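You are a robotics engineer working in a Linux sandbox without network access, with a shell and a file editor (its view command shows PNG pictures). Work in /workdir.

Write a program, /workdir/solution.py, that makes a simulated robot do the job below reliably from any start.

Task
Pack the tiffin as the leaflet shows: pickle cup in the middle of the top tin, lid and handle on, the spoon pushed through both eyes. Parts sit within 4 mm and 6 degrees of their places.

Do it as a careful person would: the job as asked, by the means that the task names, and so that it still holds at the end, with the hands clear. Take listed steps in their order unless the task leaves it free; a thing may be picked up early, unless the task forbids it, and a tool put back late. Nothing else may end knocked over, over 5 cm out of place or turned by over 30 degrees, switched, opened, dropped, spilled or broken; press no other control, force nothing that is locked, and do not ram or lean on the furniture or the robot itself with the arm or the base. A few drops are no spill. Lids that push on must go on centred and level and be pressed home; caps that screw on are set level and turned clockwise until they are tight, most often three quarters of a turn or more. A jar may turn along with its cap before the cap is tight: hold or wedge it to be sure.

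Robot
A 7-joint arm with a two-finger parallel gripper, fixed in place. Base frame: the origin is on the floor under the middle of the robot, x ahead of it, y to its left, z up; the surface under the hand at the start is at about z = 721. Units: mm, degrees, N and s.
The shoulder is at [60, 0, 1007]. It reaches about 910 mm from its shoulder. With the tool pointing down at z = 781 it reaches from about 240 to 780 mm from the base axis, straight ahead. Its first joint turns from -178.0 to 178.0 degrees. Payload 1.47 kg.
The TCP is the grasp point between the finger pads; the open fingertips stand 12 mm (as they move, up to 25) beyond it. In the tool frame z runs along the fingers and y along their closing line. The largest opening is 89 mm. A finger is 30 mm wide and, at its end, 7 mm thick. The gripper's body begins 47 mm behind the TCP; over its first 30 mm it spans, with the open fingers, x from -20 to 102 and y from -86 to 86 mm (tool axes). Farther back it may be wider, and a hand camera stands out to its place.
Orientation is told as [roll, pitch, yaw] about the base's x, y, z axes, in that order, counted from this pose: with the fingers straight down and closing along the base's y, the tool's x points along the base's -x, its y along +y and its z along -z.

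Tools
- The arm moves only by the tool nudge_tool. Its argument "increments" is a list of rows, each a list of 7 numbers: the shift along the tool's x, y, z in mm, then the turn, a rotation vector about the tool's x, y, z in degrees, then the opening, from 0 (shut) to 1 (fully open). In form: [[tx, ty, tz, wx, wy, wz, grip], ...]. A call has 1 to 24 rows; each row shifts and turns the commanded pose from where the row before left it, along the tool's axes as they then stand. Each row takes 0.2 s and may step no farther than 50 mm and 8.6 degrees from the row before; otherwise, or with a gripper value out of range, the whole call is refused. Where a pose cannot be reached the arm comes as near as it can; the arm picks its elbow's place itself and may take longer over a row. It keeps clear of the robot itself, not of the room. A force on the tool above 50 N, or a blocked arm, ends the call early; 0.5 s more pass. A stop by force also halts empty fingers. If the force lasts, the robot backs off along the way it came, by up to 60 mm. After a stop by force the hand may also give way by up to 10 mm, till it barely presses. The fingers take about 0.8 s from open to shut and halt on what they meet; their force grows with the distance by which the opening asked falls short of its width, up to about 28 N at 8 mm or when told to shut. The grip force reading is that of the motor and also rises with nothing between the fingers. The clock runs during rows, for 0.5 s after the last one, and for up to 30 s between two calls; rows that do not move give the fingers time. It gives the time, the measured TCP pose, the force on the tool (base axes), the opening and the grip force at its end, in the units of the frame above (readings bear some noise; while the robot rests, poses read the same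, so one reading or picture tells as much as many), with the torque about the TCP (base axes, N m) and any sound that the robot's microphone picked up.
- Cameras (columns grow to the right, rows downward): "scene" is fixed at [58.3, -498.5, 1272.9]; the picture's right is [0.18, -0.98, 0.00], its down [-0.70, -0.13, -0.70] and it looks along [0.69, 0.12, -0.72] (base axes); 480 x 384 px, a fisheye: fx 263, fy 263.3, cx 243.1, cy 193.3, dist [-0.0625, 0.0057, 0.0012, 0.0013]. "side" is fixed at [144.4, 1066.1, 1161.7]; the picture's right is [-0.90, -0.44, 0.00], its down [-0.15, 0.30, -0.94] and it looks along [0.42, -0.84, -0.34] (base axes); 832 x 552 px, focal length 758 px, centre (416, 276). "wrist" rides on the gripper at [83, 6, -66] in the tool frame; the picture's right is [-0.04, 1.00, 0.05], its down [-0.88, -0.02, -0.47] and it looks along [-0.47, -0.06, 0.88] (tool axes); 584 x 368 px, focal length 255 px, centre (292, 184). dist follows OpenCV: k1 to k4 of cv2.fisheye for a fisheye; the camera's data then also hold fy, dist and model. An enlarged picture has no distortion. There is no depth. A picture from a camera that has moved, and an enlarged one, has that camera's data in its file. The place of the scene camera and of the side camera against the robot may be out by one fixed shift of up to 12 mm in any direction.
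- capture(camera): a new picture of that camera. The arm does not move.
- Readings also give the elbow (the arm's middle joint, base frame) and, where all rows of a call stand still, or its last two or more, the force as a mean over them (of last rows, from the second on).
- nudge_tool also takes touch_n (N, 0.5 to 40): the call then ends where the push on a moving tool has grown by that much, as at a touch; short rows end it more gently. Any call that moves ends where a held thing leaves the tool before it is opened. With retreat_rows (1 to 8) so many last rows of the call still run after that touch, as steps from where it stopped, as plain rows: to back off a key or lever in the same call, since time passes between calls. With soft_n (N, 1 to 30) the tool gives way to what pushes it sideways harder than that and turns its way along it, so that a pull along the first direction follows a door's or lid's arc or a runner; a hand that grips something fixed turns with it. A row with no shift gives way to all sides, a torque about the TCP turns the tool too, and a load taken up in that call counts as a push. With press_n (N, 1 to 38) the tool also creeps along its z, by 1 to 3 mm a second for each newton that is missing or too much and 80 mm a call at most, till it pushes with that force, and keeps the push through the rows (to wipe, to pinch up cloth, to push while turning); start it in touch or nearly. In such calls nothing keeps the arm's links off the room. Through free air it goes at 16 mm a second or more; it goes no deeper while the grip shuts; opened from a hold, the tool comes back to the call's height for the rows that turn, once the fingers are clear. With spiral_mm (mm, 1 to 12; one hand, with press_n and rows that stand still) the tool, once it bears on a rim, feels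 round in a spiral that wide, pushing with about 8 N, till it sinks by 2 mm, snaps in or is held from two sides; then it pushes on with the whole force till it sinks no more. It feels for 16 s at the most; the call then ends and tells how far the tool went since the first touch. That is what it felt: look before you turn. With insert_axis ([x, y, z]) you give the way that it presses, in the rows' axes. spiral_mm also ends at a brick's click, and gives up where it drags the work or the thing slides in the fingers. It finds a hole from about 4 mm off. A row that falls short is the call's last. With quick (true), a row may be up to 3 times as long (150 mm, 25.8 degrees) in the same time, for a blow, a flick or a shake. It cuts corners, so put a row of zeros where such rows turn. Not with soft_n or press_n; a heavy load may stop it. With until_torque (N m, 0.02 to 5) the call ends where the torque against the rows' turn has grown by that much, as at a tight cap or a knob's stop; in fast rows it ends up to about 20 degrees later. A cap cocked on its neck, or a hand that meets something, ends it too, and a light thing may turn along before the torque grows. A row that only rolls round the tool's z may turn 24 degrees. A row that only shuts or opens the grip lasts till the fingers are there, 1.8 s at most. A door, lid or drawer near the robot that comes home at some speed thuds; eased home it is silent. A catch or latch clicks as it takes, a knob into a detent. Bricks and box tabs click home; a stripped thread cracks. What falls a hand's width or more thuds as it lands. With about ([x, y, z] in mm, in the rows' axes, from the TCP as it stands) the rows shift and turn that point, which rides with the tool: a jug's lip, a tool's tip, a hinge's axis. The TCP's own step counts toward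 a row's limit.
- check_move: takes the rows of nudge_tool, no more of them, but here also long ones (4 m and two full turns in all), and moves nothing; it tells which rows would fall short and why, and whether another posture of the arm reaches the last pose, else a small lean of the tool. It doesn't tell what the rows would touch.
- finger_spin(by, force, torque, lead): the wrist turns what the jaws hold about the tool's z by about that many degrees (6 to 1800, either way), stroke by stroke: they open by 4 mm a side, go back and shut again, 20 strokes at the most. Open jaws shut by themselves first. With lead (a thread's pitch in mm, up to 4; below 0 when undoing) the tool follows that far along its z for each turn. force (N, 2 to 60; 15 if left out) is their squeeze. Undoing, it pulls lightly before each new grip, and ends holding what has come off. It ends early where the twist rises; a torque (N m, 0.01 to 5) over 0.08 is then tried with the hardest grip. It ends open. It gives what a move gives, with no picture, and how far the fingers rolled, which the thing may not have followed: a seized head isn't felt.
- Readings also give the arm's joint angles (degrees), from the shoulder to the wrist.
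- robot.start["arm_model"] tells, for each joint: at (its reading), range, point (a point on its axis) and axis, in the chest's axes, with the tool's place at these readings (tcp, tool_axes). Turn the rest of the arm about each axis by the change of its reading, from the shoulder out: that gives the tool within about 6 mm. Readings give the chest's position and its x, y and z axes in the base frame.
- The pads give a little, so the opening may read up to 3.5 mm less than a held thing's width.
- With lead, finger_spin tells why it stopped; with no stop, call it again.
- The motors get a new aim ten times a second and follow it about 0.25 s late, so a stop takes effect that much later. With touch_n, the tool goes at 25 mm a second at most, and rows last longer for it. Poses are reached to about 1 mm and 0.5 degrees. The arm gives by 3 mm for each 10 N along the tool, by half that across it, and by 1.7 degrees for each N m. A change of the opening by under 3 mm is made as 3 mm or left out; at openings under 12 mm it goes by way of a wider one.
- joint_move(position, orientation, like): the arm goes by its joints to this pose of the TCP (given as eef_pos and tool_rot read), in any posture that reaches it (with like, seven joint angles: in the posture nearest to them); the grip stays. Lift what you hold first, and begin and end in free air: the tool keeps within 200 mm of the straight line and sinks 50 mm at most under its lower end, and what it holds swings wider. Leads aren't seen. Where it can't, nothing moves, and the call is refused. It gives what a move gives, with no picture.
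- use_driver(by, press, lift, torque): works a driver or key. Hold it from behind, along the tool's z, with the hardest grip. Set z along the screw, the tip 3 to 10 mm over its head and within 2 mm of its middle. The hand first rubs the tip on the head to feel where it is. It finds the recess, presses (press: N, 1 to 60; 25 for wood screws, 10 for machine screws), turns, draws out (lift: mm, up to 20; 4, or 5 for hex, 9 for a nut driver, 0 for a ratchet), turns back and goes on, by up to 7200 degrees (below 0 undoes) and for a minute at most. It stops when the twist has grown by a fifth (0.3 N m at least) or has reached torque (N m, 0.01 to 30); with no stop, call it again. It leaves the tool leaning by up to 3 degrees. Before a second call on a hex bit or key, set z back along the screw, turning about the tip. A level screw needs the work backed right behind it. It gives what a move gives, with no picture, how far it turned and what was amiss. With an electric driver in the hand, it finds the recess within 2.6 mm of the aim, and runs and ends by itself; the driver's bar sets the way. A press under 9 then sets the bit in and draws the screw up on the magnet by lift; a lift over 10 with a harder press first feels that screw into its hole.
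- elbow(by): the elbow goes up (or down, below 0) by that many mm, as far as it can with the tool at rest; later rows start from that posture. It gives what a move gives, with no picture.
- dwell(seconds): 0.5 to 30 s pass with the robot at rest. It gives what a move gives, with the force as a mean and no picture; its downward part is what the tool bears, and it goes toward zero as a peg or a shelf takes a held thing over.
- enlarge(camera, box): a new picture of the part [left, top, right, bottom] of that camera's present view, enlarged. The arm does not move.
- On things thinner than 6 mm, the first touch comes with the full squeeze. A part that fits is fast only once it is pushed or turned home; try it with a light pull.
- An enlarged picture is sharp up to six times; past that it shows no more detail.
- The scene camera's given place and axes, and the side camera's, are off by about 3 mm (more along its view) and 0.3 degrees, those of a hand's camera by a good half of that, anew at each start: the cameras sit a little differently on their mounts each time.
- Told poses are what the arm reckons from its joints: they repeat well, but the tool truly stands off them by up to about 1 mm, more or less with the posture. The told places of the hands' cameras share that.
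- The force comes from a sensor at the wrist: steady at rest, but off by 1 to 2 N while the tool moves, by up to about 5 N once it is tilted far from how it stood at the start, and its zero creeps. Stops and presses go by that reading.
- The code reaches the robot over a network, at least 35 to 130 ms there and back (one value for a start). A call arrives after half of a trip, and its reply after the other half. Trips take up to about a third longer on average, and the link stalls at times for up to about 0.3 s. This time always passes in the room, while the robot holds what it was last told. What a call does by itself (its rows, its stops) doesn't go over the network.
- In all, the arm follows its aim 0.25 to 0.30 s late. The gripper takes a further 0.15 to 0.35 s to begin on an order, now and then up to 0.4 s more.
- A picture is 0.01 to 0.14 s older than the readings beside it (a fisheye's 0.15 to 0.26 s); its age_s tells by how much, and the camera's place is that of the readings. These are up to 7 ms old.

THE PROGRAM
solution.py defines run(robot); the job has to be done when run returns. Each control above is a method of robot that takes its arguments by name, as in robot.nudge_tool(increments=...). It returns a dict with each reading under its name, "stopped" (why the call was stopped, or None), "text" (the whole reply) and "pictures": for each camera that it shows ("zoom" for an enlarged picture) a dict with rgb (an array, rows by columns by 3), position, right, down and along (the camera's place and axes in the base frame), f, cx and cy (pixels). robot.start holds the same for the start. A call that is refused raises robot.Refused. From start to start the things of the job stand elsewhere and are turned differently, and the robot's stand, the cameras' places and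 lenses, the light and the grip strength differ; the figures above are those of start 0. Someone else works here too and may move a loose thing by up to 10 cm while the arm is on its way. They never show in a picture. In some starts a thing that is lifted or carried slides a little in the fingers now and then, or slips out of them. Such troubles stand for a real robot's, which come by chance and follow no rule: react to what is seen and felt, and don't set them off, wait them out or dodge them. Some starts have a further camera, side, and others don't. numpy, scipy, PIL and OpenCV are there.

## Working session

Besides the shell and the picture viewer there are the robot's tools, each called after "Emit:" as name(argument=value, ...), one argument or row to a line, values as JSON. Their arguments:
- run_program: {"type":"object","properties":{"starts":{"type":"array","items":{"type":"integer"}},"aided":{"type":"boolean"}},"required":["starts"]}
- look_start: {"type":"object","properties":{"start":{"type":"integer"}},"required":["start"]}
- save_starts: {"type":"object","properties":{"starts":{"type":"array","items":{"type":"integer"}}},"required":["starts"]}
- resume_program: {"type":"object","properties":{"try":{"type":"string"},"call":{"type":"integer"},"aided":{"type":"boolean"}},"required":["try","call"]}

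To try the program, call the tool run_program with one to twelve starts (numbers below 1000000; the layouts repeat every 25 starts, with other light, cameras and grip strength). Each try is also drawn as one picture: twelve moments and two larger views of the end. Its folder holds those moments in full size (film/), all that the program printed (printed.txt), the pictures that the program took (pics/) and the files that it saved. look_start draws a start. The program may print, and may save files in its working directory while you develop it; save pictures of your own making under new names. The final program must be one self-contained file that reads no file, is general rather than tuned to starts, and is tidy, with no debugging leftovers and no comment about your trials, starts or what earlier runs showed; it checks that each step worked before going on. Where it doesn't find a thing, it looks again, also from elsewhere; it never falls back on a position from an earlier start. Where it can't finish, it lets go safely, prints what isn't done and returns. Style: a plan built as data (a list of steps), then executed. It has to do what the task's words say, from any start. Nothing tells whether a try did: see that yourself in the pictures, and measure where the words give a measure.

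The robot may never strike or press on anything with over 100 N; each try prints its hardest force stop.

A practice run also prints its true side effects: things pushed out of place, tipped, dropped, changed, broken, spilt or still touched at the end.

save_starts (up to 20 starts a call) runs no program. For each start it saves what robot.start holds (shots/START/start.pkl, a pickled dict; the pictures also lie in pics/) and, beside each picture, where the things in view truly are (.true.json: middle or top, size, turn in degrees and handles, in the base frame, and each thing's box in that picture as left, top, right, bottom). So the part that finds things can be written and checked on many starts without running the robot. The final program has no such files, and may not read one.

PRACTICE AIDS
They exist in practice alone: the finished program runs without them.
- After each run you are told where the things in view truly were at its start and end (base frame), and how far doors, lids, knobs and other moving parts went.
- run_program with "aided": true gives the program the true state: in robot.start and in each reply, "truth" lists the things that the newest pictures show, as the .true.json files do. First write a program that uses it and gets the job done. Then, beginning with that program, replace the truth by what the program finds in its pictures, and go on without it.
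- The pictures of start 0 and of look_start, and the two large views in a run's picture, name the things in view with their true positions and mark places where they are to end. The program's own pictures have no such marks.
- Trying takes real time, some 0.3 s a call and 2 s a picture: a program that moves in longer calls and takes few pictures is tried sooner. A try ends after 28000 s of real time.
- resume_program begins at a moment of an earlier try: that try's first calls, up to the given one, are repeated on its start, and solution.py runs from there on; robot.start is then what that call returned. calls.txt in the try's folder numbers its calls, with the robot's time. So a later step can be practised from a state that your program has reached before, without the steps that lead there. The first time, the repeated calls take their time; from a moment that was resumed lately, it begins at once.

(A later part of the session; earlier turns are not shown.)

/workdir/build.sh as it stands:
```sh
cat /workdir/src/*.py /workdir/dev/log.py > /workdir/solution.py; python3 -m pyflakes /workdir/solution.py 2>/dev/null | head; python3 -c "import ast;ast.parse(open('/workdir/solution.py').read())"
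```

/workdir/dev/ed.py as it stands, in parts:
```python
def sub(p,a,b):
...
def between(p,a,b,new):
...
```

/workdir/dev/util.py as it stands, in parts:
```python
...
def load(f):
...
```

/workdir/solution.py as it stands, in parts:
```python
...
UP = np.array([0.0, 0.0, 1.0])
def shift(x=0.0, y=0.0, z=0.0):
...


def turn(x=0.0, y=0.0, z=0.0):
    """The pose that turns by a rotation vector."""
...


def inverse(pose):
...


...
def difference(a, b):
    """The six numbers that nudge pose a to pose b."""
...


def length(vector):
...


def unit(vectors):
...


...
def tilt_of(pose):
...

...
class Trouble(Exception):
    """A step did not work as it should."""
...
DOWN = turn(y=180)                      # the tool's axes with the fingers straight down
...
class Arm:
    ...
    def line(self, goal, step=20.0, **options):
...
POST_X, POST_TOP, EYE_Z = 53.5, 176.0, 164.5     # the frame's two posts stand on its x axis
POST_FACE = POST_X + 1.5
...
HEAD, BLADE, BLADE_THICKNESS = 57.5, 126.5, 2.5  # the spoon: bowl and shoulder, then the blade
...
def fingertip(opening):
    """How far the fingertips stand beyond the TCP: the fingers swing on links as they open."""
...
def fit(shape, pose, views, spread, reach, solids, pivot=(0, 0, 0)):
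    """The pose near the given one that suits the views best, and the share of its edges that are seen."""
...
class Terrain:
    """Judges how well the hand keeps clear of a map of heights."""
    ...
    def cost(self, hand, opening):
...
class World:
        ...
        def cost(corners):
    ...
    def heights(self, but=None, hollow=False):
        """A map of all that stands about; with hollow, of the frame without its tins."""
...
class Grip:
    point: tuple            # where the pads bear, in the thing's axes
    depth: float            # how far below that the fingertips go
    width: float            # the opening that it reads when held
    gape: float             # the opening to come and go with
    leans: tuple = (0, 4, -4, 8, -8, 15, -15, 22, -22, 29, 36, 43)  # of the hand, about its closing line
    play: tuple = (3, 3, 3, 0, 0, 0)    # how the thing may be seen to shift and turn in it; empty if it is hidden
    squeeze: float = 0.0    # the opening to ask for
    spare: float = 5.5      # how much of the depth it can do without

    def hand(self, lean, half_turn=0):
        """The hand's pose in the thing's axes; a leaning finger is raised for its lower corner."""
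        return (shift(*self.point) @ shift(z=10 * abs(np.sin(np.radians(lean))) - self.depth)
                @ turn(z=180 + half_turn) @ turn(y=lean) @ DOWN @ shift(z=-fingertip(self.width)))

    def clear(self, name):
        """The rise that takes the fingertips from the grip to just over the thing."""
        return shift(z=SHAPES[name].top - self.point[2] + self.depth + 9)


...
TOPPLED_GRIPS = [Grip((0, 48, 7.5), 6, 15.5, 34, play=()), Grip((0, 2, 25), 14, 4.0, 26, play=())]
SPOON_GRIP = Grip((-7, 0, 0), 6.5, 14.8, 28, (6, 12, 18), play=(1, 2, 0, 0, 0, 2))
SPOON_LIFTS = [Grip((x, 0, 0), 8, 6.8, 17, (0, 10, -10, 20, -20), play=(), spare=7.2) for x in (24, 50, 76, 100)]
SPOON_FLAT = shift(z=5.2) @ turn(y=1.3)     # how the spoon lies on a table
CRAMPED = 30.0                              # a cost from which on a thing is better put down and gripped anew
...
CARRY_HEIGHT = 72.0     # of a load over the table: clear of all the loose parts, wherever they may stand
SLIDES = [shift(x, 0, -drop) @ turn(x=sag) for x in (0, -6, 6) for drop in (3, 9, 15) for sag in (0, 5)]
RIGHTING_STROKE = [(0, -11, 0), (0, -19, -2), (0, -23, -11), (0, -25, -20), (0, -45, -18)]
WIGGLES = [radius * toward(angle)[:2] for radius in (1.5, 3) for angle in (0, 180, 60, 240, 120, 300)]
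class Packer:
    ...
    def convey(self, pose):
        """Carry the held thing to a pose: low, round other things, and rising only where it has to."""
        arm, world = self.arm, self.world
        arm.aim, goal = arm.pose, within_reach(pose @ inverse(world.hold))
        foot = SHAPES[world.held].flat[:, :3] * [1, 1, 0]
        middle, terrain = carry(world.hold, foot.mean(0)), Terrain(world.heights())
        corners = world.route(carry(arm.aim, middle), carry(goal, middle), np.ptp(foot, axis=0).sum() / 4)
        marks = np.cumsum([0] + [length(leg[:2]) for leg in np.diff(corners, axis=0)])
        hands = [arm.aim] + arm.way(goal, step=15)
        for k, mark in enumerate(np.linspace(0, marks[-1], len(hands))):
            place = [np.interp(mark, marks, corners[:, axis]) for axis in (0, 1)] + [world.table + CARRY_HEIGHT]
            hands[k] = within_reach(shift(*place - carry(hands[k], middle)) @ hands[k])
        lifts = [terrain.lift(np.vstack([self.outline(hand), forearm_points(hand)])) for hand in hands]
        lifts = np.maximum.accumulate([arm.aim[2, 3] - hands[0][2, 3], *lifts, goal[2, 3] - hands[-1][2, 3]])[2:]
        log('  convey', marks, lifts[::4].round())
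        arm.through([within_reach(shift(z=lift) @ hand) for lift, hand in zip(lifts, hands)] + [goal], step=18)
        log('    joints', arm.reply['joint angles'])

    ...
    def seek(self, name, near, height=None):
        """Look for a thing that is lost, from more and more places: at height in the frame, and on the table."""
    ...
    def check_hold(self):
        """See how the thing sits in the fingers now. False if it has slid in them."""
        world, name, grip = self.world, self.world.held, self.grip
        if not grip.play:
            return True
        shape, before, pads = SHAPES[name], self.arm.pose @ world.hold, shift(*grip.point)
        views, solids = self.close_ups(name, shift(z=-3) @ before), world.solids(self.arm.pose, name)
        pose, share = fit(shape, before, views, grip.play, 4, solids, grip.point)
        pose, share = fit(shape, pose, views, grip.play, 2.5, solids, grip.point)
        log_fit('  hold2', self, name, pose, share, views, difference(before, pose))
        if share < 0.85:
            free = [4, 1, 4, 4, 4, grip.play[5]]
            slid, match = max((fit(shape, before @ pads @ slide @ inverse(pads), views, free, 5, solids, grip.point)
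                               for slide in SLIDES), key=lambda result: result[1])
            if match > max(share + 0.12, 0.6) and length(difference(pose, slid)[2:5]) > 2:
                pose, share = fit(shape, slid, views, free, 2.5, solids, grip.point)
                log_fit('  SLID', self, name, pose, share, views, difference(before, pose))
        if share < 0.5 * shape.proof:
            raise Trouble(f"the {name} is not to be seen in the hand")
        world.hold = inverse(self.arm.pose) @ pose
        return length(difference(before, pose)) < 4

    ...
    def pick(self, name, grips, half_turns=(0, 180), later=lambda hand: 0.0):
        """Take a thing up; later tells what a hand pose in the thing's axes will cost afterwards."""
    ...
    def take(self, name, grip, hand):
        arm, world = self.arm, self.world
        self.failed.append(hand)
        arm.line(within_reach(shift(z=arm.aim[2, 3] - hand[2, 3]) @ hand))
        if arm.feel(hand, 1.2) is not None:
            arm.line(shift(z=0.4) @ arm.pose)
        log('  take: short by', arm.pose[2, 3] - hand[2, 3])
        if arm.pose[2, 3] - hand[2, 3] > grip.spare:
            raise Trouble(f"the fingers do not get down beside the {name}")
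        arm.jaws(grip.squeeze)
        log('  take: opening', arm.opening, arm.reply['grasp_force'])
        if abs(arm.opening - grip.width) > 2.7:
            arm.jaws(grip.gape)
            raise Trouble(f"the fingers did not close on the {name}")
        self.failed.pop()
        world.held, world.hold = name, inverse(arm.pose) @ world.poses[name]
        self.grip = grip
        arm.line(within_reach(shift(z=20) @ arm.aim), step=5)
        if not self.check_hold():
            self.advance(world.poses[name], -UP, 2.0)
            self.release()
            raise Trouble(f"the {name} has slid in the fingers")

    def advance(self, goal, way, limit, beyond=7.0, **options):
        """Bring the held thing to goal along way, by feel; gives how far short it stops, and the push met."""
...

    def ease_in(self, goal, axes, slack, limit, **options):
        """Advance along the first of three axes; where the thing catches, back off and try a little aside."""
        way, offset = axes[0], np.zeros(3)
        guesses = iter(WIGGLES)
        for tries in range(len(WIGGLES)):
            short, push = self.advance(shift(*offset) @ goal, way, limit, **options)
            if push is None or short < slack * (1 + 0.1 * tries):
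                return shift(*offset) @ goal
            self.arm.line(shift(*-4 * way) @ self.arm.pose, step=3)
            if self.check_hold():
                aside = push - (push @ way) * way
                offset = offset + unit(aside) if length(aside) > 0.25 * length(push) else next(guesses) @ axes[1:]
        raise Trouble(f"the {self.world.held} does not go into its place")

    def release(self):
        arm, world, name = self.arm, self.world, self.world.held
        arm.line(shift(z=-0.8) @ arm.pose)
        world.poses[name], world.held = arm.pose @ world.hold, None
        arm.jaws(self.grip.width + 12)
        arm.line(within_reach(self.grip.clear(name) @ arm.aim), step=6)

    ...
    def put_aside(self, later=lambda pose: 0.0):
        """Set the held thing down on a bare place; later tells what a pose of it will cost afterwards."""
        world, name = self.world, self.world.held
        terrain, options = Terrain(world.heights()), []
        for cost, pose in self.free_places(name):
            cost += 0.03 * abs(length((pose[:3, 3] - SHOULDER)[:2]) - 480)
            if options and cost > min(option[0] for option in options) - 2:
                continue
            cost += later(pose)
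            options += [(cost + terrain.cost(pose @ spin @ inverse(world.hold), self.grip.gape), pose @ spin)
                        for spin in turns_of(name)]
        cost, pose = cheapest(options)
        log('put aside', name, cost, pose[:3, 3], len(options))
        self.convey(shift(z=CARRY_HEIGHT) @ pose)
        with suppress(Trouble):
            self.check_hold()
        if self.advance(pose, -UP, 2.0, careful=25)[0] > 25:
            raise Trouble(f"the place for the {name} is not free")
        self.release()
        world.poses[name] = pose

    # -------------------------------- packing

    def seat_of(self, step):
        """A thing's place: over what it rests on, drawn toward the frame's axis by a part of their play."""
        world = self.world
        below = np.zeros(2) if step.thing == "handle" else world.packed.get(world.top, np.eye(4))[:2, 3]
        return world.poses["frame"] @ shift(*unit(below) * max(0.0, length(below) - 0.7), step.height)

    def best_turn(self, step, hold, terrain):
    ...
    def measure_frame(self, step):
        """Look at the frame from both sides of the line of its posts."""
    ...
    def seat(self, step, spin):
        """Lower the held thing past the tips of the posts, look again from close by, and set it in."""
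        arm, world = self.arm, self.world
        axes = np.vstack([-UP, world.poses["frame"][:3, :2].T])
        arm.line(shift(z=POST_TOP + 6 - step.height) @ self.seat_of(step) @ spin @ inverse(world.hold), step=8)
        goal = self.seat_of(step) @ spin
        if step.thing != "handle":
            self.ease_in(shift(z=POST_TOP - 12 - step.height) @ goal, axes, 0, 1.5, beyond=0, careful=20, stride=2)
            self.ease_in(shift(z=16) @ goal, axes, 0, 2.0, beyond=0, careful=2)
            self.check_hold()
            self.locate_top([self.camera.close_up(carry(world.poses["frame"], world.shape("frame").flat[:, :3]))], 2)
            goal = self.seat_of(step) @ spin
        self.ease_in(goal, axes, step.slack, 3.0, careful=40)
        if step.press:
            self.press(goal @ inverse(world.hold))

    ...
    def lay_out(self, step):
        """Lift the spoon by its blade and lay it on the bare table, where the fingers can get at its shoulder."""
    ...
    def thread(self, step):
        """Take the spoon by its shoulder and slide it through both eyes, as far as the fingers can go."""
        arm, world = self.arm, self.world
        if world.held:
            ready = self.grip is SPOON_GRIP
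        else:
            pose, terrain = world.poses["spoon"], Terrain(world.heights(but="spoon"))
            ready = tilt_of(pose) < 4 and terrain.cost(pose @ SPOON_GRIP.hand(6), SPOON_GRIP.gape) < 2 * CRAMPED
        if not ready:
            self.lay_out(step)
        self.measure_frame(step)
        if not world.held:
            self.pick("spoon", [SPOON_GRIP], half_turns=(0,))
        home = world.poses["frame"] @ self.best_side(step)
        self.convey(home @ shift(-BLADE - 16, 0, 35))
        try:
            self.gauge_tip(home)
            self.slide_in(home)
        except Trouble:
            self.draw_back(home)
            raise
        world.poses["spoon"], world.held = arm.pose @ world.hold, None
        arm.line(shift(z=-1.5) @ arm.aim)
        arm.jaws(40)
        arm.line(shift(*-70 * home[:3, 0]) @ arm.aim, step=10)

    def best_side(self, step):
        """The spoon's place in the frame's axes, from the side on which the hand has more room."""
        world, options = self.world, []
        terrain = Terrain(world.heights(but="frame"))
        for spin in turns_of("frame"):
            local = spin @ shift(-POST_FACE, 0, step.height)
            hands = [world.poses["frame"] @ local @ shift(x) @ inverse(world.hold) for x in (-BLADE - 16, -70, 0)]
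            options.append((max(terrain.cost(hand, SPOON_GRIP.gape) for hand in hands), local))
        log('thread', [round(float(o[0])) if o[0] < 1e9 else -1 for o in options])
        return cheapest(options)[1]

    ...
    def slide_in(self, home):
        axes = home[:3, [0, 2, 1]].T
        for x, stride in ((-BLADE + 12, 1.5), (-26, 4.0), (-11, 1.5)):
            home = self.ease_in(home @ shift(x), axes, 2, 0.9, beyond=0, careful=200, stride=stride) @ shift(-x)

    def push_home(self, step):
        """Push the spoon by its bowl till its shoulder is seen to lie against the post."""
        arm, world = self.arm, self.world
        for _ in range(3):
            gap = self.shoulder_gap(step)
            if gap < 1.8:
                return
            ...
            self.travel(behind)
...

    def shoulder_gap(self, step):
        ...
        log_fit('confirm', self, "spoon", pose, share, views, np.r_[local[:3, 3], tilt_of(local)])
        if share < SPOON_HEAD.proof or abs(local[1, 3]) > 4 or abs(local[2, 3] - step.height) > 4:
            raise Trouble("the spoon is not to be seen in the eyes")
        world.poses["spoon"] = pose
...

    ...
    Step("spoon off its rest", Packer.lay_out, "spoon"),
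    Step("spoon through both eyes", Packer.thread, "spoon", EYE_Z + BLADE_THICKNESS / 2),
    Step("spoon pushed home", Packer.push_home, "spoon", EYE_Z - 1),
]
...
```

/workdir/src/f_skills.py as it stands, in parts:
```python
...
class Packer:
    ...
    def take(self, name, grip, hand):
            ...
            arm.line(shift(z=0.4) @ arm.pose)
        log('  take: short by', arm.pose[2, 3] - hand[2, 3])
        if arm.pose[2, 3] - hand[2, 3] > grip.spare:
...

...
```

```bash
cd /workdir && for d in runs/0[12]*_start* runs/030*; do if grep -q "STEP spoon through" $d/log.txt 2>/dev/null; then echo "$(basename $d): $(sed -n '/STEP spoon off/,/STEP spoon through/p' $d/log.txt | grep -E 'pick spoon|short by|opening|TROUB' | sed -E 's/^\[[0-9]+ [0-9]+s\] +//; s/pick spoon cost [0-9.]+ \(([0-9]+).*/x\1/; s/take: short by /s/; s/take: opening ([0-9.]+).*/o\1/; s/TROUBLE.*/T/' | tr '\n' ' ')"; fi; done | cut -c1-170; python3 - <<'E'
import json,glob
for s in range(25):
    f=glob.glob(f'shots/{s}/pics/*scene*.true.json')
    T=json.load(open(f[0])); T=T if isinstance(T,list) else T.get('things',T)
    d={t['name']:t for t in T}
    sp=d.get('locking spoon'); r=[t for t in T if 'rest' in t['name']]
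    fr=d['tiffin frame']; tab=fr['centre'][2]-88
    if sp and r: print(s,'spoon',sp['centre'][:2],round(sp['centre'][2]-tab),sp['yaw'],sp['tilt'],'rest',r[0]['centre'][:2],round(r[0]['centre'][2]-tab),r[0]['size'],r[0]['yaw'],r[0]['tilt'])
E
```

```text
018_start0: 
019_start0: 
020_start0: 
020_start1: 
020_start2: 
020_start3: 
021_start5: x24 s-1.05 o6.7 
021_start6: x24 s-0.35 o6.7 
025_start10: x24 s5.44 T x50 s6.59 T x76 s4.58 T x100 s0.07 o6.7 T 
025_start11: x24 s0.12 o6.7 
025_start13: x24 s0.42 o7.2 
025_start14: x24 s5.78 T x50 s17.86 T x76 s17.78 T x100 s0.41 o6.7 T 
030_start16: x24 s-0.13 o6.7 
030_start17: x50 s5.89 o0.0 T x24 x24 s5.34 o0.0 T x76 s9.36 T x100 s0.37 o6.7 
030_start18: x24 s-0.26 o6.8 
030_start19: x24 s4.75 o6.8 
0 spoon [369.0, 407.0] 18 -92.0 0 rest [369.0, 395.0] 9 [100.0, 32.0, 18.0] -92.0 0
1 spoon [263.0, 443.0] 18 -79.0 0 rest [254.0, 439.0] 9 [100.0, 32.0, 18.0] -72.0 0
2 spoon [304.0, 402.0] 18 -87.0 0 rest [317.0, 389.0] 9 [100.0, 32.0, 18.0] -81.0 0
3 spoon [497.0, 284.0] 18 -179.0 0 rest [486.0, 282.0] 9 [100.0, 32.0, 18.0] 171.0 0
4 spoon [311.0, 474.0] 5 -77.0 0 rest [306.0, 466.0] 9 [100.0, 32.0, 18.0] -113.0 0
5 spoon [287.0, 340.0] 14 -90.0 9 rest [275.0, 326.0] 9 [100.0, 32.0, 18.0] -113.0 0
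6 spoon [290.0, 428.0] 18 -83.0 0 rest [305.0, 426.0] 9 [100.0, 32.0, 18.0] -88.0 0
7 spoon [319.0, 396.0] 6 -102.0 0 rest [321.0, 382.0] 9 [100.0, 32.0, 18.0] -52.0 0
8 spoon [374.0, 332.0] 18 -110.0 0 rest [371.0, 322.0] 9 [100.0, 32.0, 18.0] -80.0 180
10 spoon [495.0, 154.0] 18 -139.0 0 rest [485.0, 163.0] 9 [100.0, 32.0, 18.0] 73.0 180
11 spoon [472.0, 200.0] 15 -123.0 9 rest [473.0, 178.0] 9 [100.0, 32.0, 18.0] -100.0 0
12 spoon [200.0, 506.0] 14 -85.0 10 rest [214.0, 496.0] 9 [100.0, 32.0, 18.0] -50.0 0
13 spoon [396.0, 420.0] 14 -86.0 12 rest [382.0, 404.0] 9 [100.0, 32.0, 18.0] -131.0 0
14 spoon [289.0, 368.0] 5 -98.0 0 rest [290.0, 361.0] 9 [100.0, 32.0, 18.0] -66.0 0
15 spoon [389.0, 415.0] 18 -89.0 0 rest [391.0, 404.0] 9 [100.0, 32.0, 18.0] -86.0 0
16 spoon [293.0, 327.0] 18 -47.0 0 rest [296.0, 324.0] 9 [100.0, 32.0, 18.0] -47.0 0
17 spoon [389.0, 132.0] 6 -104.0 0 rest [384.0, 130.0] 9 [100.0, 32.0, 18.0] -64.0 0
18 spoon [403.0, 443.0] 18 -84.0 0 rest [392.0, 433.0] 9 [100.0, 32.0, 18.0] -80.0 0
19 spoon [328.0, 334.0] 7 -87.0 4 rest [341.0, 323.0] 9 [100.0, 32.0, 18.0] -38.0 0
20 spoon [313.0, 373.0] 5 -89.0 0 rest [316.0, 356.0] 9 [100.0, 32.0, 18.0] -52.0 0
21 spoon [335.0, 317.0] 18 -101.0 2 rest [326.0, 305.0] 9 [100.0, 32.0, 18.0] -86.0 0
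22 spoon [323.0, 522.0] 15 -95.0 10 rest [307.0, 505.0] 9 [100.0, 32.0, 18.0] -118.0 0
24 spoon [369.0, 384.0] 18 -88.0 0 rest [351.0, 370.0] 9 [100.0, 32.0, 18.0] 122.0 180
```

```bash
cd /workdir && for s in 10 14; do ./lg 025_start$s "spoon off" "spoon through" "track|posts" | tail -12 | cut -c1-130; done; ./lg 030_start15 green red "posts" | head -24 | cut -c1-140
```

```text
[694 871s] STEP spoon off its rest
[706 882s] pick spoon cost 6.52 (100, 0, 0) [ 22.05 523.02 762.5 -18.3 1.09 0.16] 447.74
[735 921s] take: short by 0.07
[736 922s] take: opening 6.7 25.7
[739 924s] hold2 spoon 0.23 [-0.4 0.09 0. 0. -0. 0.29] err [-0.2 -0.3 0.2] 0.2 tilt 0 f56.jpg
[739 924s] TROUBLE the spoon is not to be seen in the hand
[739 924s] STEP spoon off its rest
[740 926s] put aside spoon 22.38 [613.75 153.75 729.09] 6
[740 926s] convey [ 0. 46.29 170.84] [0. 0. 0. 0.]
[743 931s] hold2 spoon 0.17 [-0.23 0.2 0. 0. 0. 0.31] err [-0.9 0.1 2. ] 0.2 tilt 1 f57.jpg
[758 954s] advance [-1.85 -0.49 3.56] [-0.27 -0.41 5.2 ]
[761 958s] STEP spoon through both eyes
[692 898s] STEP spoon off its rest
[704 909s] pick spoon cost 6.45 (100, 0, 0) [ 61.04 492.65 759.55 -21.11 0.64 0.44] 418.58
[733 950s] take: short by 0.41
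[734 952s] take: opening 6.7 27.8
[737 954s] hold2 spoon 0.33 [ 0.07 0.85 0. 0. 0. -0.13] err [ 1.1 -0.6 0.3] 0.8 tilt 0 f56.jpg
[737 954s] TROUBLE the spoon is not to be seen in the hand
[737 954s] STEP spoon off its rest
[738 956s] put aside spoon 24.19 [391.25 368.75 739.75] 4
[738 956s] convey [ 0. 81.72 125.1 ] [0. 0. 0. 0.]
[741 961s] hold2 spoon 0.25 [ 0.6 1.24 0. 0. -0. -0.21] err [-0.1 -0.7 0.7] -0.2 tilt 1 f57.jpg
[756 985s] advance [ 0.27 -0.71 3.91] [0.29 0.44 5.21]
[759 989s] STEP spoon through both eyes
[97 106s] STEP green tin into the frame
[98 108s] pick green tin cost 23.83 (0, 47.5, 45) [ 43.76 733.49 788.72 -116.24 -19.73 -9.73] 622.14
[105 114s] track green tin 0.99 [0.3 0.92 0. 0. 0. 0. ] err [0.1 0. 0.5] -0.0 tilt 0 f02.jpg
[109 125s] track green tin 0.94 [-0.14 0.31 0. 0. 0. 0. ] err [ 0.2 -0.3 0.5] -0.0 tilt 0 f03.jpg
[119 140s] take: short by -0.32
[120 142s] take: opening 5.8 22.2
[122 144s] hold2 green tin 0.8 [ 3.91 1.75 1.42 -0. -0. 0. ] err [-1.7 -0.1 1.6] 0.0 tilt 0 f04.jpg
[126 150s] advance [-0.22 -0.24 4.03] [ 0.33 -0.21 1.32]
[129 156s] TROUBLE the green tin has slid in the fingers
[129 156s] STEP green tin into the frame
[130 158s] pick green tin cost 23.64 (0, 47.5, 45) [ 43.7 732.41 790.03 -116.3 -19.72 -9.75] 620.98
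[138 164s] track green tin 0.92 [-0.55 0.01 -0. -0. -0. 0. ] err [-1. 0.3 1.9] -0.0 tilt 0 f05.jpg
[142 176s] track green tin 0.71 [ 0.89 1.3 -0. -0. -0. 0. ] err [-2.3 -0.7 1.9] -0.0 tilt 0 f06.jpg
[152 191s] take: short by -0.23
[153 193s] take: opening 5.8 20.9
[155 194s] hold2 green tin 0.79 [ 4.59 2.09 0.09 0. -0. 0. ] err [-2.5 -1. 1.4] 0.0 tilt 1 f07.jpg
[160 203s] advance [-0.47 -0.23 2.88] [0.17 0.71 0.19]
[163 208s] TROUBLE the green tin has slid in the fingers
[163 208s] STEP green tin into the frame
[164 210s] pick green tin cost 23.32 (0, 47.5, 45) [ 43.71 731.56 790.22 -116.31 -19.68 -9.84] 619.75
[172 216s] track green tin 0.92 [-1.08 -1.25 0. -0. -0. -0. ] err [-0.8 -0.1 2.1] 0.0 tilt 0 f08.jpg
[176 228s] track green tin 0.68 [ 1.09 1.51 0. -0. -0. -0. ] err [-2.3 -1.2 2.1] 0.0 tilt 0 f09.jpg
[186 243s] take: short by -0.42
[187 245s] take: opening 5.8 21.5
```

```bash
cd /workdir/dev && cat ed.py && python3 - <<'E'
from ed import *
sub('f_skills','''    spare: float = 5.5      # how much of the depth it can do without
''','''    spare: float = 5.5      # how much of the depth it can do without
    drops: tuple = (3, 9, 15)           # how far down to look for a thing that has slid in it
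''')
sub('f_skills','''        return (shift(*self.point) @ shift(z=10 * abs(np.sin(np.radians(lean))) - self.depth)
                @ turn(z=180 + half_turn) @ turn(y=lean) @ DOWN @ shift(z=-fingertip(self.width)))
''','''        beyond = (self.depth - 10 * abs(np.sin(np.radians(lean)))) / np.cos(np.radians(lean))
        return (shift(*self.point) @ turn(z=180 + half_turn) @ turn(y=lean)
                @ DOWN @ shift(z=beyond - fingertip(self.width)))
''')
sub('f_skills','play=(1, 2, 0, 0, 0, 2))','play=(1, 2, 0, 0, 0, 2), drops=())')
sub('f_skills','spare=7.2) for x in (24, 50, 76, 100)]','spare=5) for x in (24, 100, 50, 76)]')
sub('f_skills','''SLIDES = [shift(x, 0, -drop) @ turn(x=sag) for x in (0, -6, 6) for drop in (3, 9, 15) for sag in (0, 5)]
''','')
sub('f_skills','''        if share < 0.85:
            free = [4, 1, 4, 4, 4, grip.play[5]]
            slid, match = max((fit(shape, before @ pads @ slide @ inverse(pads), views, free, 5, solids, grip.point)
                               for slide in SLIDES), key=lambda result: result[1])
''','''        if share < 0.85 and grip.drops:
            free = [4, 1, 4, 4, 4, grip.play[5]]
            slides = [shift(x, 0, -drop) @ turn(x=sag) for x, drop, sag in product((0, -6, 6), grip.drops, (0, 5))]
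            slid, match = max((fit(shape, before @ pads @ slide @ inverse(pads), views, free, 5, solids, grip.point)
                               for slide in slides), key=lambda result: result[1])
''')
sub('f_skills','''        """See how the thing sits in the fingers now. False if it has slid in them."""''','''        """See how the thing sits in the fingers now. False if it has slid down or sagged in them."""''')
sub('f_skills','return length(difference(before, pose)) < 4','return length(difference(before, pose)[2:5]) < 4')
sub('f_skills','''            self.advance(world.poses[name], -UP, 2.0)
            self.release()
            raise Trouble(f"the {name} has slid in the fingers")
''','''            self.set_down(world.poses[name])
            raise Trouble(f"the {name} has slid in the fingers")
''')
sub('f_skills','''        if self.advance(pose, -UP, 2.0, careful=25)[0] > 25:
            raise Trouble(f"the place for the {name} is not free")
        self.release()
        world.poses[name] = pose
''','''        self.set_down(pose)

    def set_down(self, pose):
        name = self.world.held
        if self.advance(pose, -UP, 2.0, careful=25)[0] > 25:
            raise Trouble(f"the place for the {name} is not free")
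        self.release()
        self.world.poses[name] = pose
''')
between('f_skills','    def ease_in','    def release','''    def ease_in(self, goal, slack, limit, **options):
        """Lower the held thing to within slack of goal; where it catches, back off and try a little aside."""
        offset, guesses = np.zeros(2), iter(WIGGLES)
        for tries in range(len(WIGGLES)):
            short, push = self.advance(shift(*offset) @ goal, -UP, limit, **options)
            if push is None or short < slack * (1 + 0.1 * tries):
                return
            self.arm.line(shift(z=4) @ self.arm.pose, step=3)
            if self.check_hold():
                guided = length(push[:2]) > 0.25 * length(push)
                offset = offset + unit(push[:2]) if guided else self.world.poses["frame"][:2, :2] @ next(guesses)
        raise Trouble(f"the {self.world.held} does not go into its place")

''')
sub('f_skills','''        axes = np.vstack([-UP, world.poses["frame"][:3, :2].T])
''','')
sub('f_skills','@ goal, axes, 0, 1.5,','@ goal, 0, 1.5,')
sub('f_skills','@ goal, axes, 0, 2.0,','@ goal, 0, 2.0,')
sub('f_skills','self.ease_in(goal, axes, step.slack','self.ease_in(goal, step.slack')
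between('g_spoon','        if world.held:\n            ready','        home = world','''        if self.in_eyes():
            return
        pose, terrain = world.poses["spoon"], Terrain(world.heights(but="spoon"))
        if world.held or tilt_of(pose) > 4 or terrain.cost(pose @ SPOON_GRIP.hand(6), SPOON_GRIP.gape) > 2 * CRAMPED:
            self.lay_out(step)
        self.measure_frame(step)
        self.pick("spoon", [SPOON_GRIP], half_turns=(0,))
''')
sub('g_spoon','''    def best_side(self, step):''','''    def in_eyes(self):
        world = self.world
        return not world.held and abs(world.poses["spoon"][2, 3] - world.table - EYE_Z) < 8

    def best_side(self, step):''')
sub('g_spoon','shift(-POST_FACE, 0, step.height)','shift(-POST_FACE, 0, step.height + BLADE_THICKNESS / 2)')
between('g_spoon','        axes = home','    def push_home','''        for x, stride in ((-BLADE + 12, 1.5), (-26, 4.0), (-11, 1.5)):
            short, push = self.advance(home @ shift(x), home[:3, 0], 0.9, beyond=0, careful=200, stride=stride)
            if push is not None and short > 2:
                raise Trouble("the spoon catches on its way through the eyes")

''')
sub('g_spoon','''        arm, world = self.arm, self.world
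        for _ in range(3):
            gap =''','''        arm, world = self.arm, self.world
        self.thread(step)
        for _ in range(3):
            gap =''')
sub('g_spoon','''abs(local[2, 3] - step.height) > 4:
            raise Trouble("the spoon is not to be seen in the eyes")''','''abs(local[2, 3] - step.height) > 5:
            self.seek("spoon", pose[:3, 3])
            raise Trouble("the spoon is not in the eyes")''')
sub('h_plan','"spoon", EYE_Z + BLADE_THICKNESS / 2)','"spoon", EYE_Z)')
sub('h_plan','"spoon", EYE_Z - 1)','"spoon", EYE_Z)')
E
cd .. && sh build.sh && python3 -m pyflakes solution.py 2>&1 | head; python3 -c "import ast;ast.parse(open('/workdir/solution.py').read())"; grep -n "locate_frame" src/*.py
```

```text
def sub(p,a,b):
    p='/workdir/src/'+p; s=open(p).read(); assert s.count(a)==1,(p,a,s.count(a)); open(p,'w').write(s.replace(a,b))
def between(p,a,b,new):
    p='/workdir/src/'+p; s=open(p).read(); i=s.index(a); j=s.index(b,i) if b else len(s); open(p,'w').write(s[:i]+new+s[j:])
python3.13: No module named pyflakesTraceback (most recent call last):
  File "<stdin>", line 2, in <module>
  File "/workdir/dev/ed.py", line 2, in sub
    p='/workdir/src/'+p; s=open(p).read(); assert s.count(a)==1,(p,a,s.count(a)); open(p,'w').write(s.replace(a,b))
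                           ~~~~^^^
FileNotFoundError: [Errno 2] No such file or directory: '/workdir/src/f_skills'
```

```bash
cd /workdir/dev && sed -i "s#p='/workdir/src/'+p;#p='/workdir/src/'+p.removesuffix('.py')+'.py';#" ed.py && cat > e1.py <<'E'
from ed import *
sub('f_skills','''    spare: float = 5.5      # how much of the depth it can do without
''','''    spare: float = 5.5      # how much of the depth it can do without
    drops: tuple = (3, 9, 15)           # how far down to look for a thing that has slid in it
''')
between('f_skills','        return (shift(*self.point) @ shift(z=10','    def clear','''        beyond = (self.depth - 10 * abs(np.sin(np.radians(lean)))) / np.cos(np.radians(lean))
        return (shift(*self.point) @ turn(z=180 + half_turn) @ turn(y=lean)
                @ DOWN @ shift(z=beyond - fingertip(self.width)))

''')
sub('f_skills','play=(1, 2, 0, 0, 0, 2))','play=(1, 2, 0, 0, 0, 2), drops=())')
sub('f_skills','spare=7.2) for x in (24, 50, 76, 100)]','spare=5) for x in (24, 100, 50, 76)]')
between('f_skills','SLIDES = [','RIGHTING_STROKE','')
sub('f_skills','        if share < 0.85:\n','        if share < 0.85 and grip.drops:\n            slides = [shift(x, 0, -drop) @ turn(x=sag) for x, drop, sag in product((0, -6, 6), grip.drops, (0, 5))]\n')
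sub('f_skills','in SLIDES)','in slides)')
sub('f_skills','False if it has slid in them.','False if it has slid down or sagged in them.')
sub('f_skills','return length(difference(before, pose)) < 4','return length(difference(before, pose)[2:5]) < 4')
sub('f_skills','''            self.advance(world.poses[name], -UP, 2.0)
            self.release()
''','''            self.set_down(world.poses[name])
''')
between('f_skills','        if self.advance(pose, -UP, 2.0, careful=25)','    # -------------------------------- packing','''        self.set_down(pose)

    def set_down(self, pose):
        name = self.world.held
        if self.advance(pose, -UP, 2.0, careful=25)[0] > 25:
            raise Trouble(f"the place for the {name} is not free")
        self.release()
        self.world.poses[name] = pose

''')
between('f_skills','    def ease_in','    def release','''    def ease_in(self, goal, slack, limit, **options):
        """Lower the held thing to within slack of goal; where it catches, back off and try a little aside."""
        offset, guesses = np.zeros(2), iter(WIGGLES)
        for tries in range(len(WIGGLES)):
            short, push = self.advance(shift(*offset) @ goal, -UP, limit, **options)
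            if push is None or short < slack * (1 + 0.1 * tries):
                return
            self.arm.line(shift(z=4) @ self.arm.pose, step=3)
            if self.check_hold():
                guided = length(push[:2]) > 0.25 * length(push)
                offset = offset + unit(push[:2]) if guided else self.world.poses["frame"][:2, :2] @ next(guesses)
        raise Trouble(f"the {self.world.held} does not go into its place")

''')
sub('f_skills','''        axes = np.vstack([-UP, world.poses["frame"][:3, :2].T])
''','')
sub('f_skills','@ goal, axes, 0, 1.5,','@ goal, 0, 1.5,')
sub('f_skills','@ goal, axes, 0, 2.0,','@ goal, 0, 2.0,')
sub('f_skills','self.ease_in(goal, axes, step.slack','self.ease_in(goal, step.slack')
between('g_spoon','        if world.held:\n            ready','        home = world','''        if self.in_eyes():
            return
        pose, terrain = world.poses["spoon"], Terrain(world.heights(but="spoon"))
        if world.held or tilt_of(pose) > 4 or terrain.cost(pose @ SPOON_GRIP.hand(6), SPOON_GRIP.gape) > 2 * CRAMPED:
            self.lay_out(step)
        self.measure_frame(step)
        self.pick("spoon", [SPOON_GRIP], half_turns=(0,))
''')
sub('g_spoon','''    def best_side(self, step):''','''    def in_eyes(self):
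        world = self.world
        return not world.held and abs(world.poses["spoon"][2, 3] - world.table - EYE_Z) < 8

    def best_side(self, step):''')
sub('g_spoon','shift(-POST_FACE, 0, step.height)','shift(-POST_FACE, 0, step.height + BLADE_THICKNESS / 2)')
between('g_spoon','        axes = home','    def push_home','''        for x, stride in ((-BLADE + 12, 1.5), (-26, 4.0), (-11, 1.5)):
            short, push = self.advance(home @ shift(x), home[:3, 0], 0.9, beyond=0, careful=200, stride=stride)
            if push is not None and short > 2:
                raise Trouble("the spoon catches on its way through the eyes")

''')
sub('g_spoon','''        for _ in range(3):
            gap =''','''        self.thread(step)
        for _ in range(3):
            gap =''')
sub('g_spoon','''abs(local[2, 3] - step.height) > 4:
            raise Trouble("the spoon is not to be seen in the eyes")''','''abs(local[2, 3] - step.height) > 5:
            self.seek("spoon", pose[:3, 3])
            raise Trouble("the spoon is not in the eyes")''')
sub('h_plan','"spoon", EYE_Z + BLADE_THICKNESS / 2)','"spoon", EYE_Z)')
sub('h_plan','"spoon", EYE_Z - 1)','"spoon", EYE_Z)')
E
python3 e1.py && cd .. && sh build.sh && python3 -c "import ast;ast.parse(open('/workdir/solution.py').read())" && echo built
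```

```text
built
```

Emit:
run_program(
  starts=[15,17,37,20,21,22],
  aided=true,
)

```text
start 15: the program ran to its end; ended at 1212 s after 878 calls; force stops 0; side effects: none; picture: runs/031_start15/film.png
truly, at the start (base frame, mm): tiffin frame middle [568.0, 373.0, 820.0], turned -85.0 degrees; green tiffin tin middle [614.0, 548.0, 756.0], turned -46.0 degrees; red tiffin tin middle [633.0, 210.0, 756.0], turned 30.0 degrees; blue tiffin tin middle [471.0, 615.0, 756.0], turned 134.0 degrees; pickle cup middle [326.0, 408.0, 745.0], turned -112.0 degrees; tiffin lid middle [370.0, 232.0, 745.0], turned -26.0 degrees; tiffin handle middle [450.0, 364.0, 761.0], turned -87.0 degrees; locking spoon middle [389.0, 415.0, 750.0], turned -89.0 degrees; spoon rest middle [391.0, 404.0, 741.0], turned -86.0 degrees; stirring spoon middle [403.0, 729.0, 798.0], turned -66.0 degrees
truly, at the end (base frame, mm): tiffin frame middle [568.0, 373.0, 820.0], turned -85.0 degrees; green tiffin tin middle [569.0, 374.0, 760.0], turned -72.0 degrees; red tiffin tin middle [569.0, 375.0, 802.0], turned 123.0 degrees; blue tiffin tin middle [568.0, 374.0, 844.0], turned -131.0 degrees; pickle cup middle [568.0, 373.0, 845.0], turned -37.0 degrees; tiffin lid middle [568.0, 374.0, 875.0], turned 9.0 degrees; tiffin handle middle [569.0, 372.0, 918.0], turned -85.0 degrees; locking spoon middle [570.0, 353.0, 893.0], turned -85.0 degrees; leaflet middle [838.0, 382.0, 865.0], turned -82.0 degrees; spoon rest middle [391.0, 404.0, 741.0], turned -86.0 degrees
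The tiffin is packed.

start 17: the program ran to its end; ended at 1130 s after 846 calls; force stops 0; side effects: none; picture: runs/031_start17/film.png
truly, at the start (base frame, mm): tiffin frame middle [645.0, 196.0, 805.0], turned -21.0 degrees; green tiffin tin middle [636.0, 22.0, 741.0], turned -18.0 degrees; red tiffin tin middle [653.0, 319.0, 741.0], turned 27.0 degrees; blue tiffin tin middle [465.0, 320.0, 741.0], turned 14.0 degrees; pickle cup middle [449.0, 451.0, 730.0], turned 11.0 degrees; tiffin lid middle [481.0, -50.0, 730.0], turned -61.0 degrees; tiffin handle middle [481.0, 113.0, 746.0], turned -94.0 degrees; locking spoon middle [389.0, 132.0, 723.0], turned -104.0 degrees; stirring spoon middle [365.0, 465.0, 783.0], turned -92.0 degrees; stirring spoon middle [367.0, 509.0, 783.0], turned -92.0 degrees; carrier handle middle [368.0, 563.0, 794.0], turned -2.0 degrees; spoon block middle [366.0, 517.0, 735.0], turned -92.0 degrees; green pot lid middle [522.0, 491.0, 730.0], turned 63.0 degrees; spoon rest middle [384.0, 130.0, 726.0], turned -64.0 degrees; spacer sleeve middle [444.0, 546.0, 734.0], turned 44.0 degrees; green fennel pot middle [509.0, 575.0, 752.0], turned 26.0 degrees
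truly, at the end (base frame, mm): tiffin frame middle [645.0, 196.0, 805.0], turned -21.0 degrees; green tiffin tin middle [646.0, 195.0, 745.0], turned -39.0 degrees; red tiffin tin middle [647.0, 196.0, 787.0], turned -15.0 degrees; blue tiffin tin middle [646.0, 197.0, 829.0], turned -27.0 degrees; pickle cup middle [646.0, 197.0, 830.0], turned 10.0 degrees; tiffin lid middle [646.0, 197.0, 860.0], turned -47.0 degrees; tiffin handle middle [645.0, 195.0, 903.0], turned 159.0 degrees; locking spoon middle [626.0, 203.0, 878.0], turned 159.0 degrees; stirring spoon middle [365.0, 465.0, 783.0], turned -92.0 degrees; spoon rest middle [384.0, 130.0, 726.0], turned -64.0 degrees; stirring spoon middle [367.0, 509.0, 783.0], turned -92.0 degrees; green pot lid middle [522.0, 491.0, 730.0], turned 63.0 degrees; carrier handle middle [368.0, 563.0, 794.0], turned -2.0 degrees; spoon block middle [366.0, 517.0, 735.0], turned -92.0 degrees; leaflet middle [859.0, 210.0, 850.0], turned -88.0 degrees; white pot lid middle [634.0, 506.0, 730.0], turned -47.0 degrees
The tiffin is packed.

start 37: the program ran to its end; ended at 1153 s after 903 calls; force stops 0; side effects: none; picture: runs/031_start37/film.png
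truly, at the start (base frame, mm): tiffin frame middle [448.0, 530.0, 804.0], turned -103.0 degrees; green tiffin tin middle [495.0, 729.0, 740.0], turned 6.0 degrees; red tiffin tin middle [300.0, 685.0, 740.0], turned -98.0 degrees; blue tiffin tin middle [498.0, 370.0, 740.0], turned 75.0 degrees; pickle cup middle [354.0, 491.0, 729.0], turned 170.0 degrees; tiffin lid middle [347.0, 339.0, 729.0], turned -32.0 degrees; tiffin handle middle [384.0, 614.0, 745.0], turned 12.0 degrees; locking spoon middle [200.0, 506.0, 730.0], turned -85.0 degrees; spoon rest middle [214.0, 496.0, 725.0], turned -50.0 degrees
truly, at the end (base frame, mm): tiffin frame middle [448.0, 530.0, 804.0], turned -103.0 degrees; green tiffin tin middle [448.0, 531.0, 744.0], turned -26.0 degrees; red tiffin tin middle [448.0, 532.0, 786.0], turned -152.0 degrees; blue tiffin tin middle [450.0, 532.0, 828.0], turned 153.0 degrees; pickle cup middle [449.0, 531.0, 829.0], turned 47.0 degrees; tiffin lid middle [450.0, 532.0, 859.0], turned -24.0 degrees; tiffin handle middle [449.0, 529.0, 902.0], turned 77.0 degrees; locking spoon middle [444.0, 510.0, 877.0], turned -103.0 degrees; spoon rest middle [214.0, 496.0, 725.0], turned -50.0 degrees; leaflet middle [696.0, 583.0, 849.0], turned -94.0 degrees
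The tiffin is packed.

start 20: the program ran to its end; ended at 1351 s after 959 calls; force stops 0; side effects: none; picture: runs/031_start20/film.png
truly, at the start (base frame, mm): tiffin frame middle [542.0, 365.0, 806.0], turned 128.0 degrees; green tiffin tin middle [546.0, 183.0, 742.0], turned -157.0 degrees; red tiffin tin middle [511.0, 552.0, 742.0], turned 50.0 degrees; blue tiffin tin middle [334.0, 548.0, 742.0], turned 0.0 degrees; pickle cup middle [262.0, 427.0, 731.0], turned -53.0 degrees; tiffin lid middle [334.0, 188.0, 731.0], turned 89.0 degrees; tiffin handle middle [403.0, 338.0, 747.0], turned -75.0 degrees; locking spoon middle [313.0, 373.0, 723.0], turned -89.0 degrees; stirring spoon middle [314.0, 696.0, 784.0], turned -64.0 degrees; stirring spoon middle [294.0, 736.0, 784.0], turned -64.0 degrees; carrier handle middle [270.0, 784.0, 794.0], turned 26.0 degrees; spoon rest middle [316.0, 356.0, 727.0], turned -52.0 degrees; spoon block middle [290.0, 743.0, 736.0], turned -64.0 degrees
truly, at the end (base frame, mm): tiffin frame middle [542.0, 365.0, 806.0], turned 128.0 degrees; green tiffin tin middle [543.0, 366.0, 746.0], turned -69.0 degrees; red tiffin tin middle [544.0, 366.0, 788.0], turned -72.0 degrees; blue tiffin tin middle [545.0, 367.0, 830.0], turned 46.0 degrees; pickle cup middle [544.0, 367.0, 831.0], turned -101.0 degrees; tiffin lid middle [545.0, 367.0, 861.0], turned 24.0 degrees; tiffin handle middle [542.0, 365.0, 904.0], turned 127.0 degrees; locking spoon middle [530.0, 381.0, 878.0], turned 127.0 degrees; stirring spoon middle [314.0, 696.0, 784.0], turned -64.0 degrees; spoon rest middle [316.0, 355.0, 727.0], turned -52.0 degrees; green pot lid middle [453.0, 692.0, 731.0], turned 37.0 degrees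; stirring spoon middle [294.0, 736.0, 784.0], turned -64.0 degrees; white pot lid middle [539.0, 706.0, 731.0], turned -8.0 degrees; spacer sleeve middle [379.0, 736.0, 735.0], turned 25.0 degrees; leaflet middle [767.0, 354.0, 850.0], turned -90.0 degrees; carrier handle middle [270.0, 784.0, 794.0], turned 26.0 degrees
handle over both posts, attempt 1: stopped in row 7: the held thing left the tool; the commanded pose is now the measured one
handle over both posts, attempt 2: found the toppled handle instead of the handle
spoon off its rest, attempt 1: the fingers do not get down beside the spoon
The tiffin is packed.

start 21: the program ran to its end; ended at 1905 s after 1409 calls; force stops 0; side effects: none; picture: runs/031_start21/film.png
truly, at the start (base frame, mm): tiffin frame middle [509.0, 307.0, 805.0], turned -94.0 degrees; green tiffin tin middle [379.0, 511.0, 741.0], turned -18.0 degrees; red tiffin tin middle [425.0, 125.0, 741.0], turned 8.0 degrees; blue tiffin tin middle [537.0, 436.0, 741.0], turned -7.0 degrees; pickle cup middle [511.0, 565.0, 730.0], turned -34.0 degrees; tiffin lid middle [311.0, 134.0, 730.0], turned 72.0 degrees; tiffin handle middle [410.0, 286.0, 746.0], turned -95.0 degrees; locking spoon middle [335.0, 317.0, 735.0], turned -101.0 degrees; stirring spoon middle [353.0, 631.0, 783.0], turned -80.0 degrees; stirring spoon middle [346.0, 674.0, 783.0], turned -80.0 degrees; spoon rest middle [326.0, 305.0, 726.0], turned -86.0 degrees; carrier handle middle [335.0, 727.0, 794.0], turned 10.0 degrees; spoon block middle [343.0, 682.0, 735.0], turned -80.0 degrees; spacer sleeve middle [434.0, 715.0, 734.0], turned 10.0 degrees; green pot lid middle [492.0, 640.0, 730.0], turned 0.0 degrees
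truly, at the end (base frame, mm): tiffin frame middle [509.0, 307.0, 805.0], turned -94.0 degrees; green tiffin tin middle [509.0, 308.0, 745.0], turned 27.0 degrees; red tiffin tin middle [510.0, 308.0, 787.0], turned 76.0 degrees; blue tiffin tin middle [509.0, 309.0, 829.0], turned 21.0 degrees; pickle cup middle [510.0, 308.0, 830.0], turned -8.0 degrees; tiffin lid middle [509.0, 309.0, 860.0], turned 137.0 degrees; tiffin handle middle [510.0, 307.0, 903.0], turned -94.0 degrees; locking spoon middle [460.0, 468.0, 718.0], turned -120.0 degrees; stirring spoon middle [353.0, 631.0, 783.0], turned -80.0 degrees; spoon rest middle [326.0, 305.0, 726.0], turned -86.0 degrees; stirring spoon middle [346.0, 674.0, 783.0], turned -80.0 degrees; green pot lid middle [492.0, 640.0, 730.0], turned 0.0 degrees; carrier handle middle [335.0, 727.0, 794.0], turned 10.0 degrees; spoon block middle [343.0, 682.0, 735.0], turned -80.0 degrees; white pot lid middle [588.0, 625.0, 730.0], turned 45.0 degrees; leaflet middle [773.0, 359.0, 850.0], turned -91.0 degrees
spoon through both eyes, attempt 1: stopped in row 5: the held thing left the tool; the commanded pose is now the measured one
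spoon through both eyes, attempt 2: the spoon catches on its way through the eyes
spoon through both eyes, attempt 3: the spoon catches on its way through the eyes
spoon through both eyes, attempt 4: the spoon catches on its way through the eyes
spoon through both eyes, attempt 5: the spoon catches on its way through the eyes
spoon through both eyes, attempt 6: the spoon catches on its way through the eyes
spoon through both eyes, attempt 7: the spoon catches on its way through the eyes
spoon through both eyes, attempt 8: the spoon catches on its way through the eyes
Not done: spoon through both eyes; spoon pushed home

start 22: the program ran to its end; ended at 1195 s after 953 calls; force stops 0; side effects: none; picture: runs/031_start22/film.png
truly, at the start (base frame, mm): tiffin frame middle [514.0, 450.0, 814.0], turned -90.0 degrees; green tiffin tin middle [335.0, 700.0, 750.0], turned 2.0 degrees; red tiffin tin middle [558.0, 315.0, 750.0], turned -93.0 degrees; blue tiffin tin middle [531.0, 636.0, 750.0], turned -43.0 degrees; pickle cup middle [383.0, 567.0, 739.0], turned 15.0 degrees; tiffin lid middle [259.0, 325.0, 739.0], turned -17.0 degrees; tiffin handle middle [397.0, 413.0, 755.0], turned -102.0 degrees; locking spoon middle [323.0, 522.0, 741.0], turned -95.0 degrees; spoon rest middle [307.0, 505.0, 735.0], turned -118.0 degrees
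truly, at the end (base frame, mm): tiffin frame middle [514.0, 450.0, 814.0], turned -90.0 degrees; green tiffin tin middle [515.0, 451.0, 754.0], turned -61.0 degrees; red tiffin tin middle [515.0, 451.0, 796.0], turned -56.0 degrees; blue tiffin tin middle [515.0, 452.0, 838.0], turned -69.0 degrees; pickle cup middle [516.0, 452.0, 839.0], turned 71.0 degrees; tiffin lid middle [515.0, 452.0, 869.0], turned -6.0 degrees; tiffin handle middle [514.0, 450.0, 912.0], turned -90.0 degrees; locking spoon middle [515.0, 430.0, 887.0], turned -90.0 degrees; leaflet middle [747.0, 484.0, 859.0], turned -87.0 degrees; spoon rest middle [307.0, 505.0, 735.0], turned -118.0 degrees
red tin onto the green one, attempt 1: stopped in row 6: the held thing left the tool; the commanded pose is now the measured one
spoon off its rest, attempt 1: stopped in row 5: the held thing left the tool; the commanded pose is now the measured one
The tiffin is packed.
```

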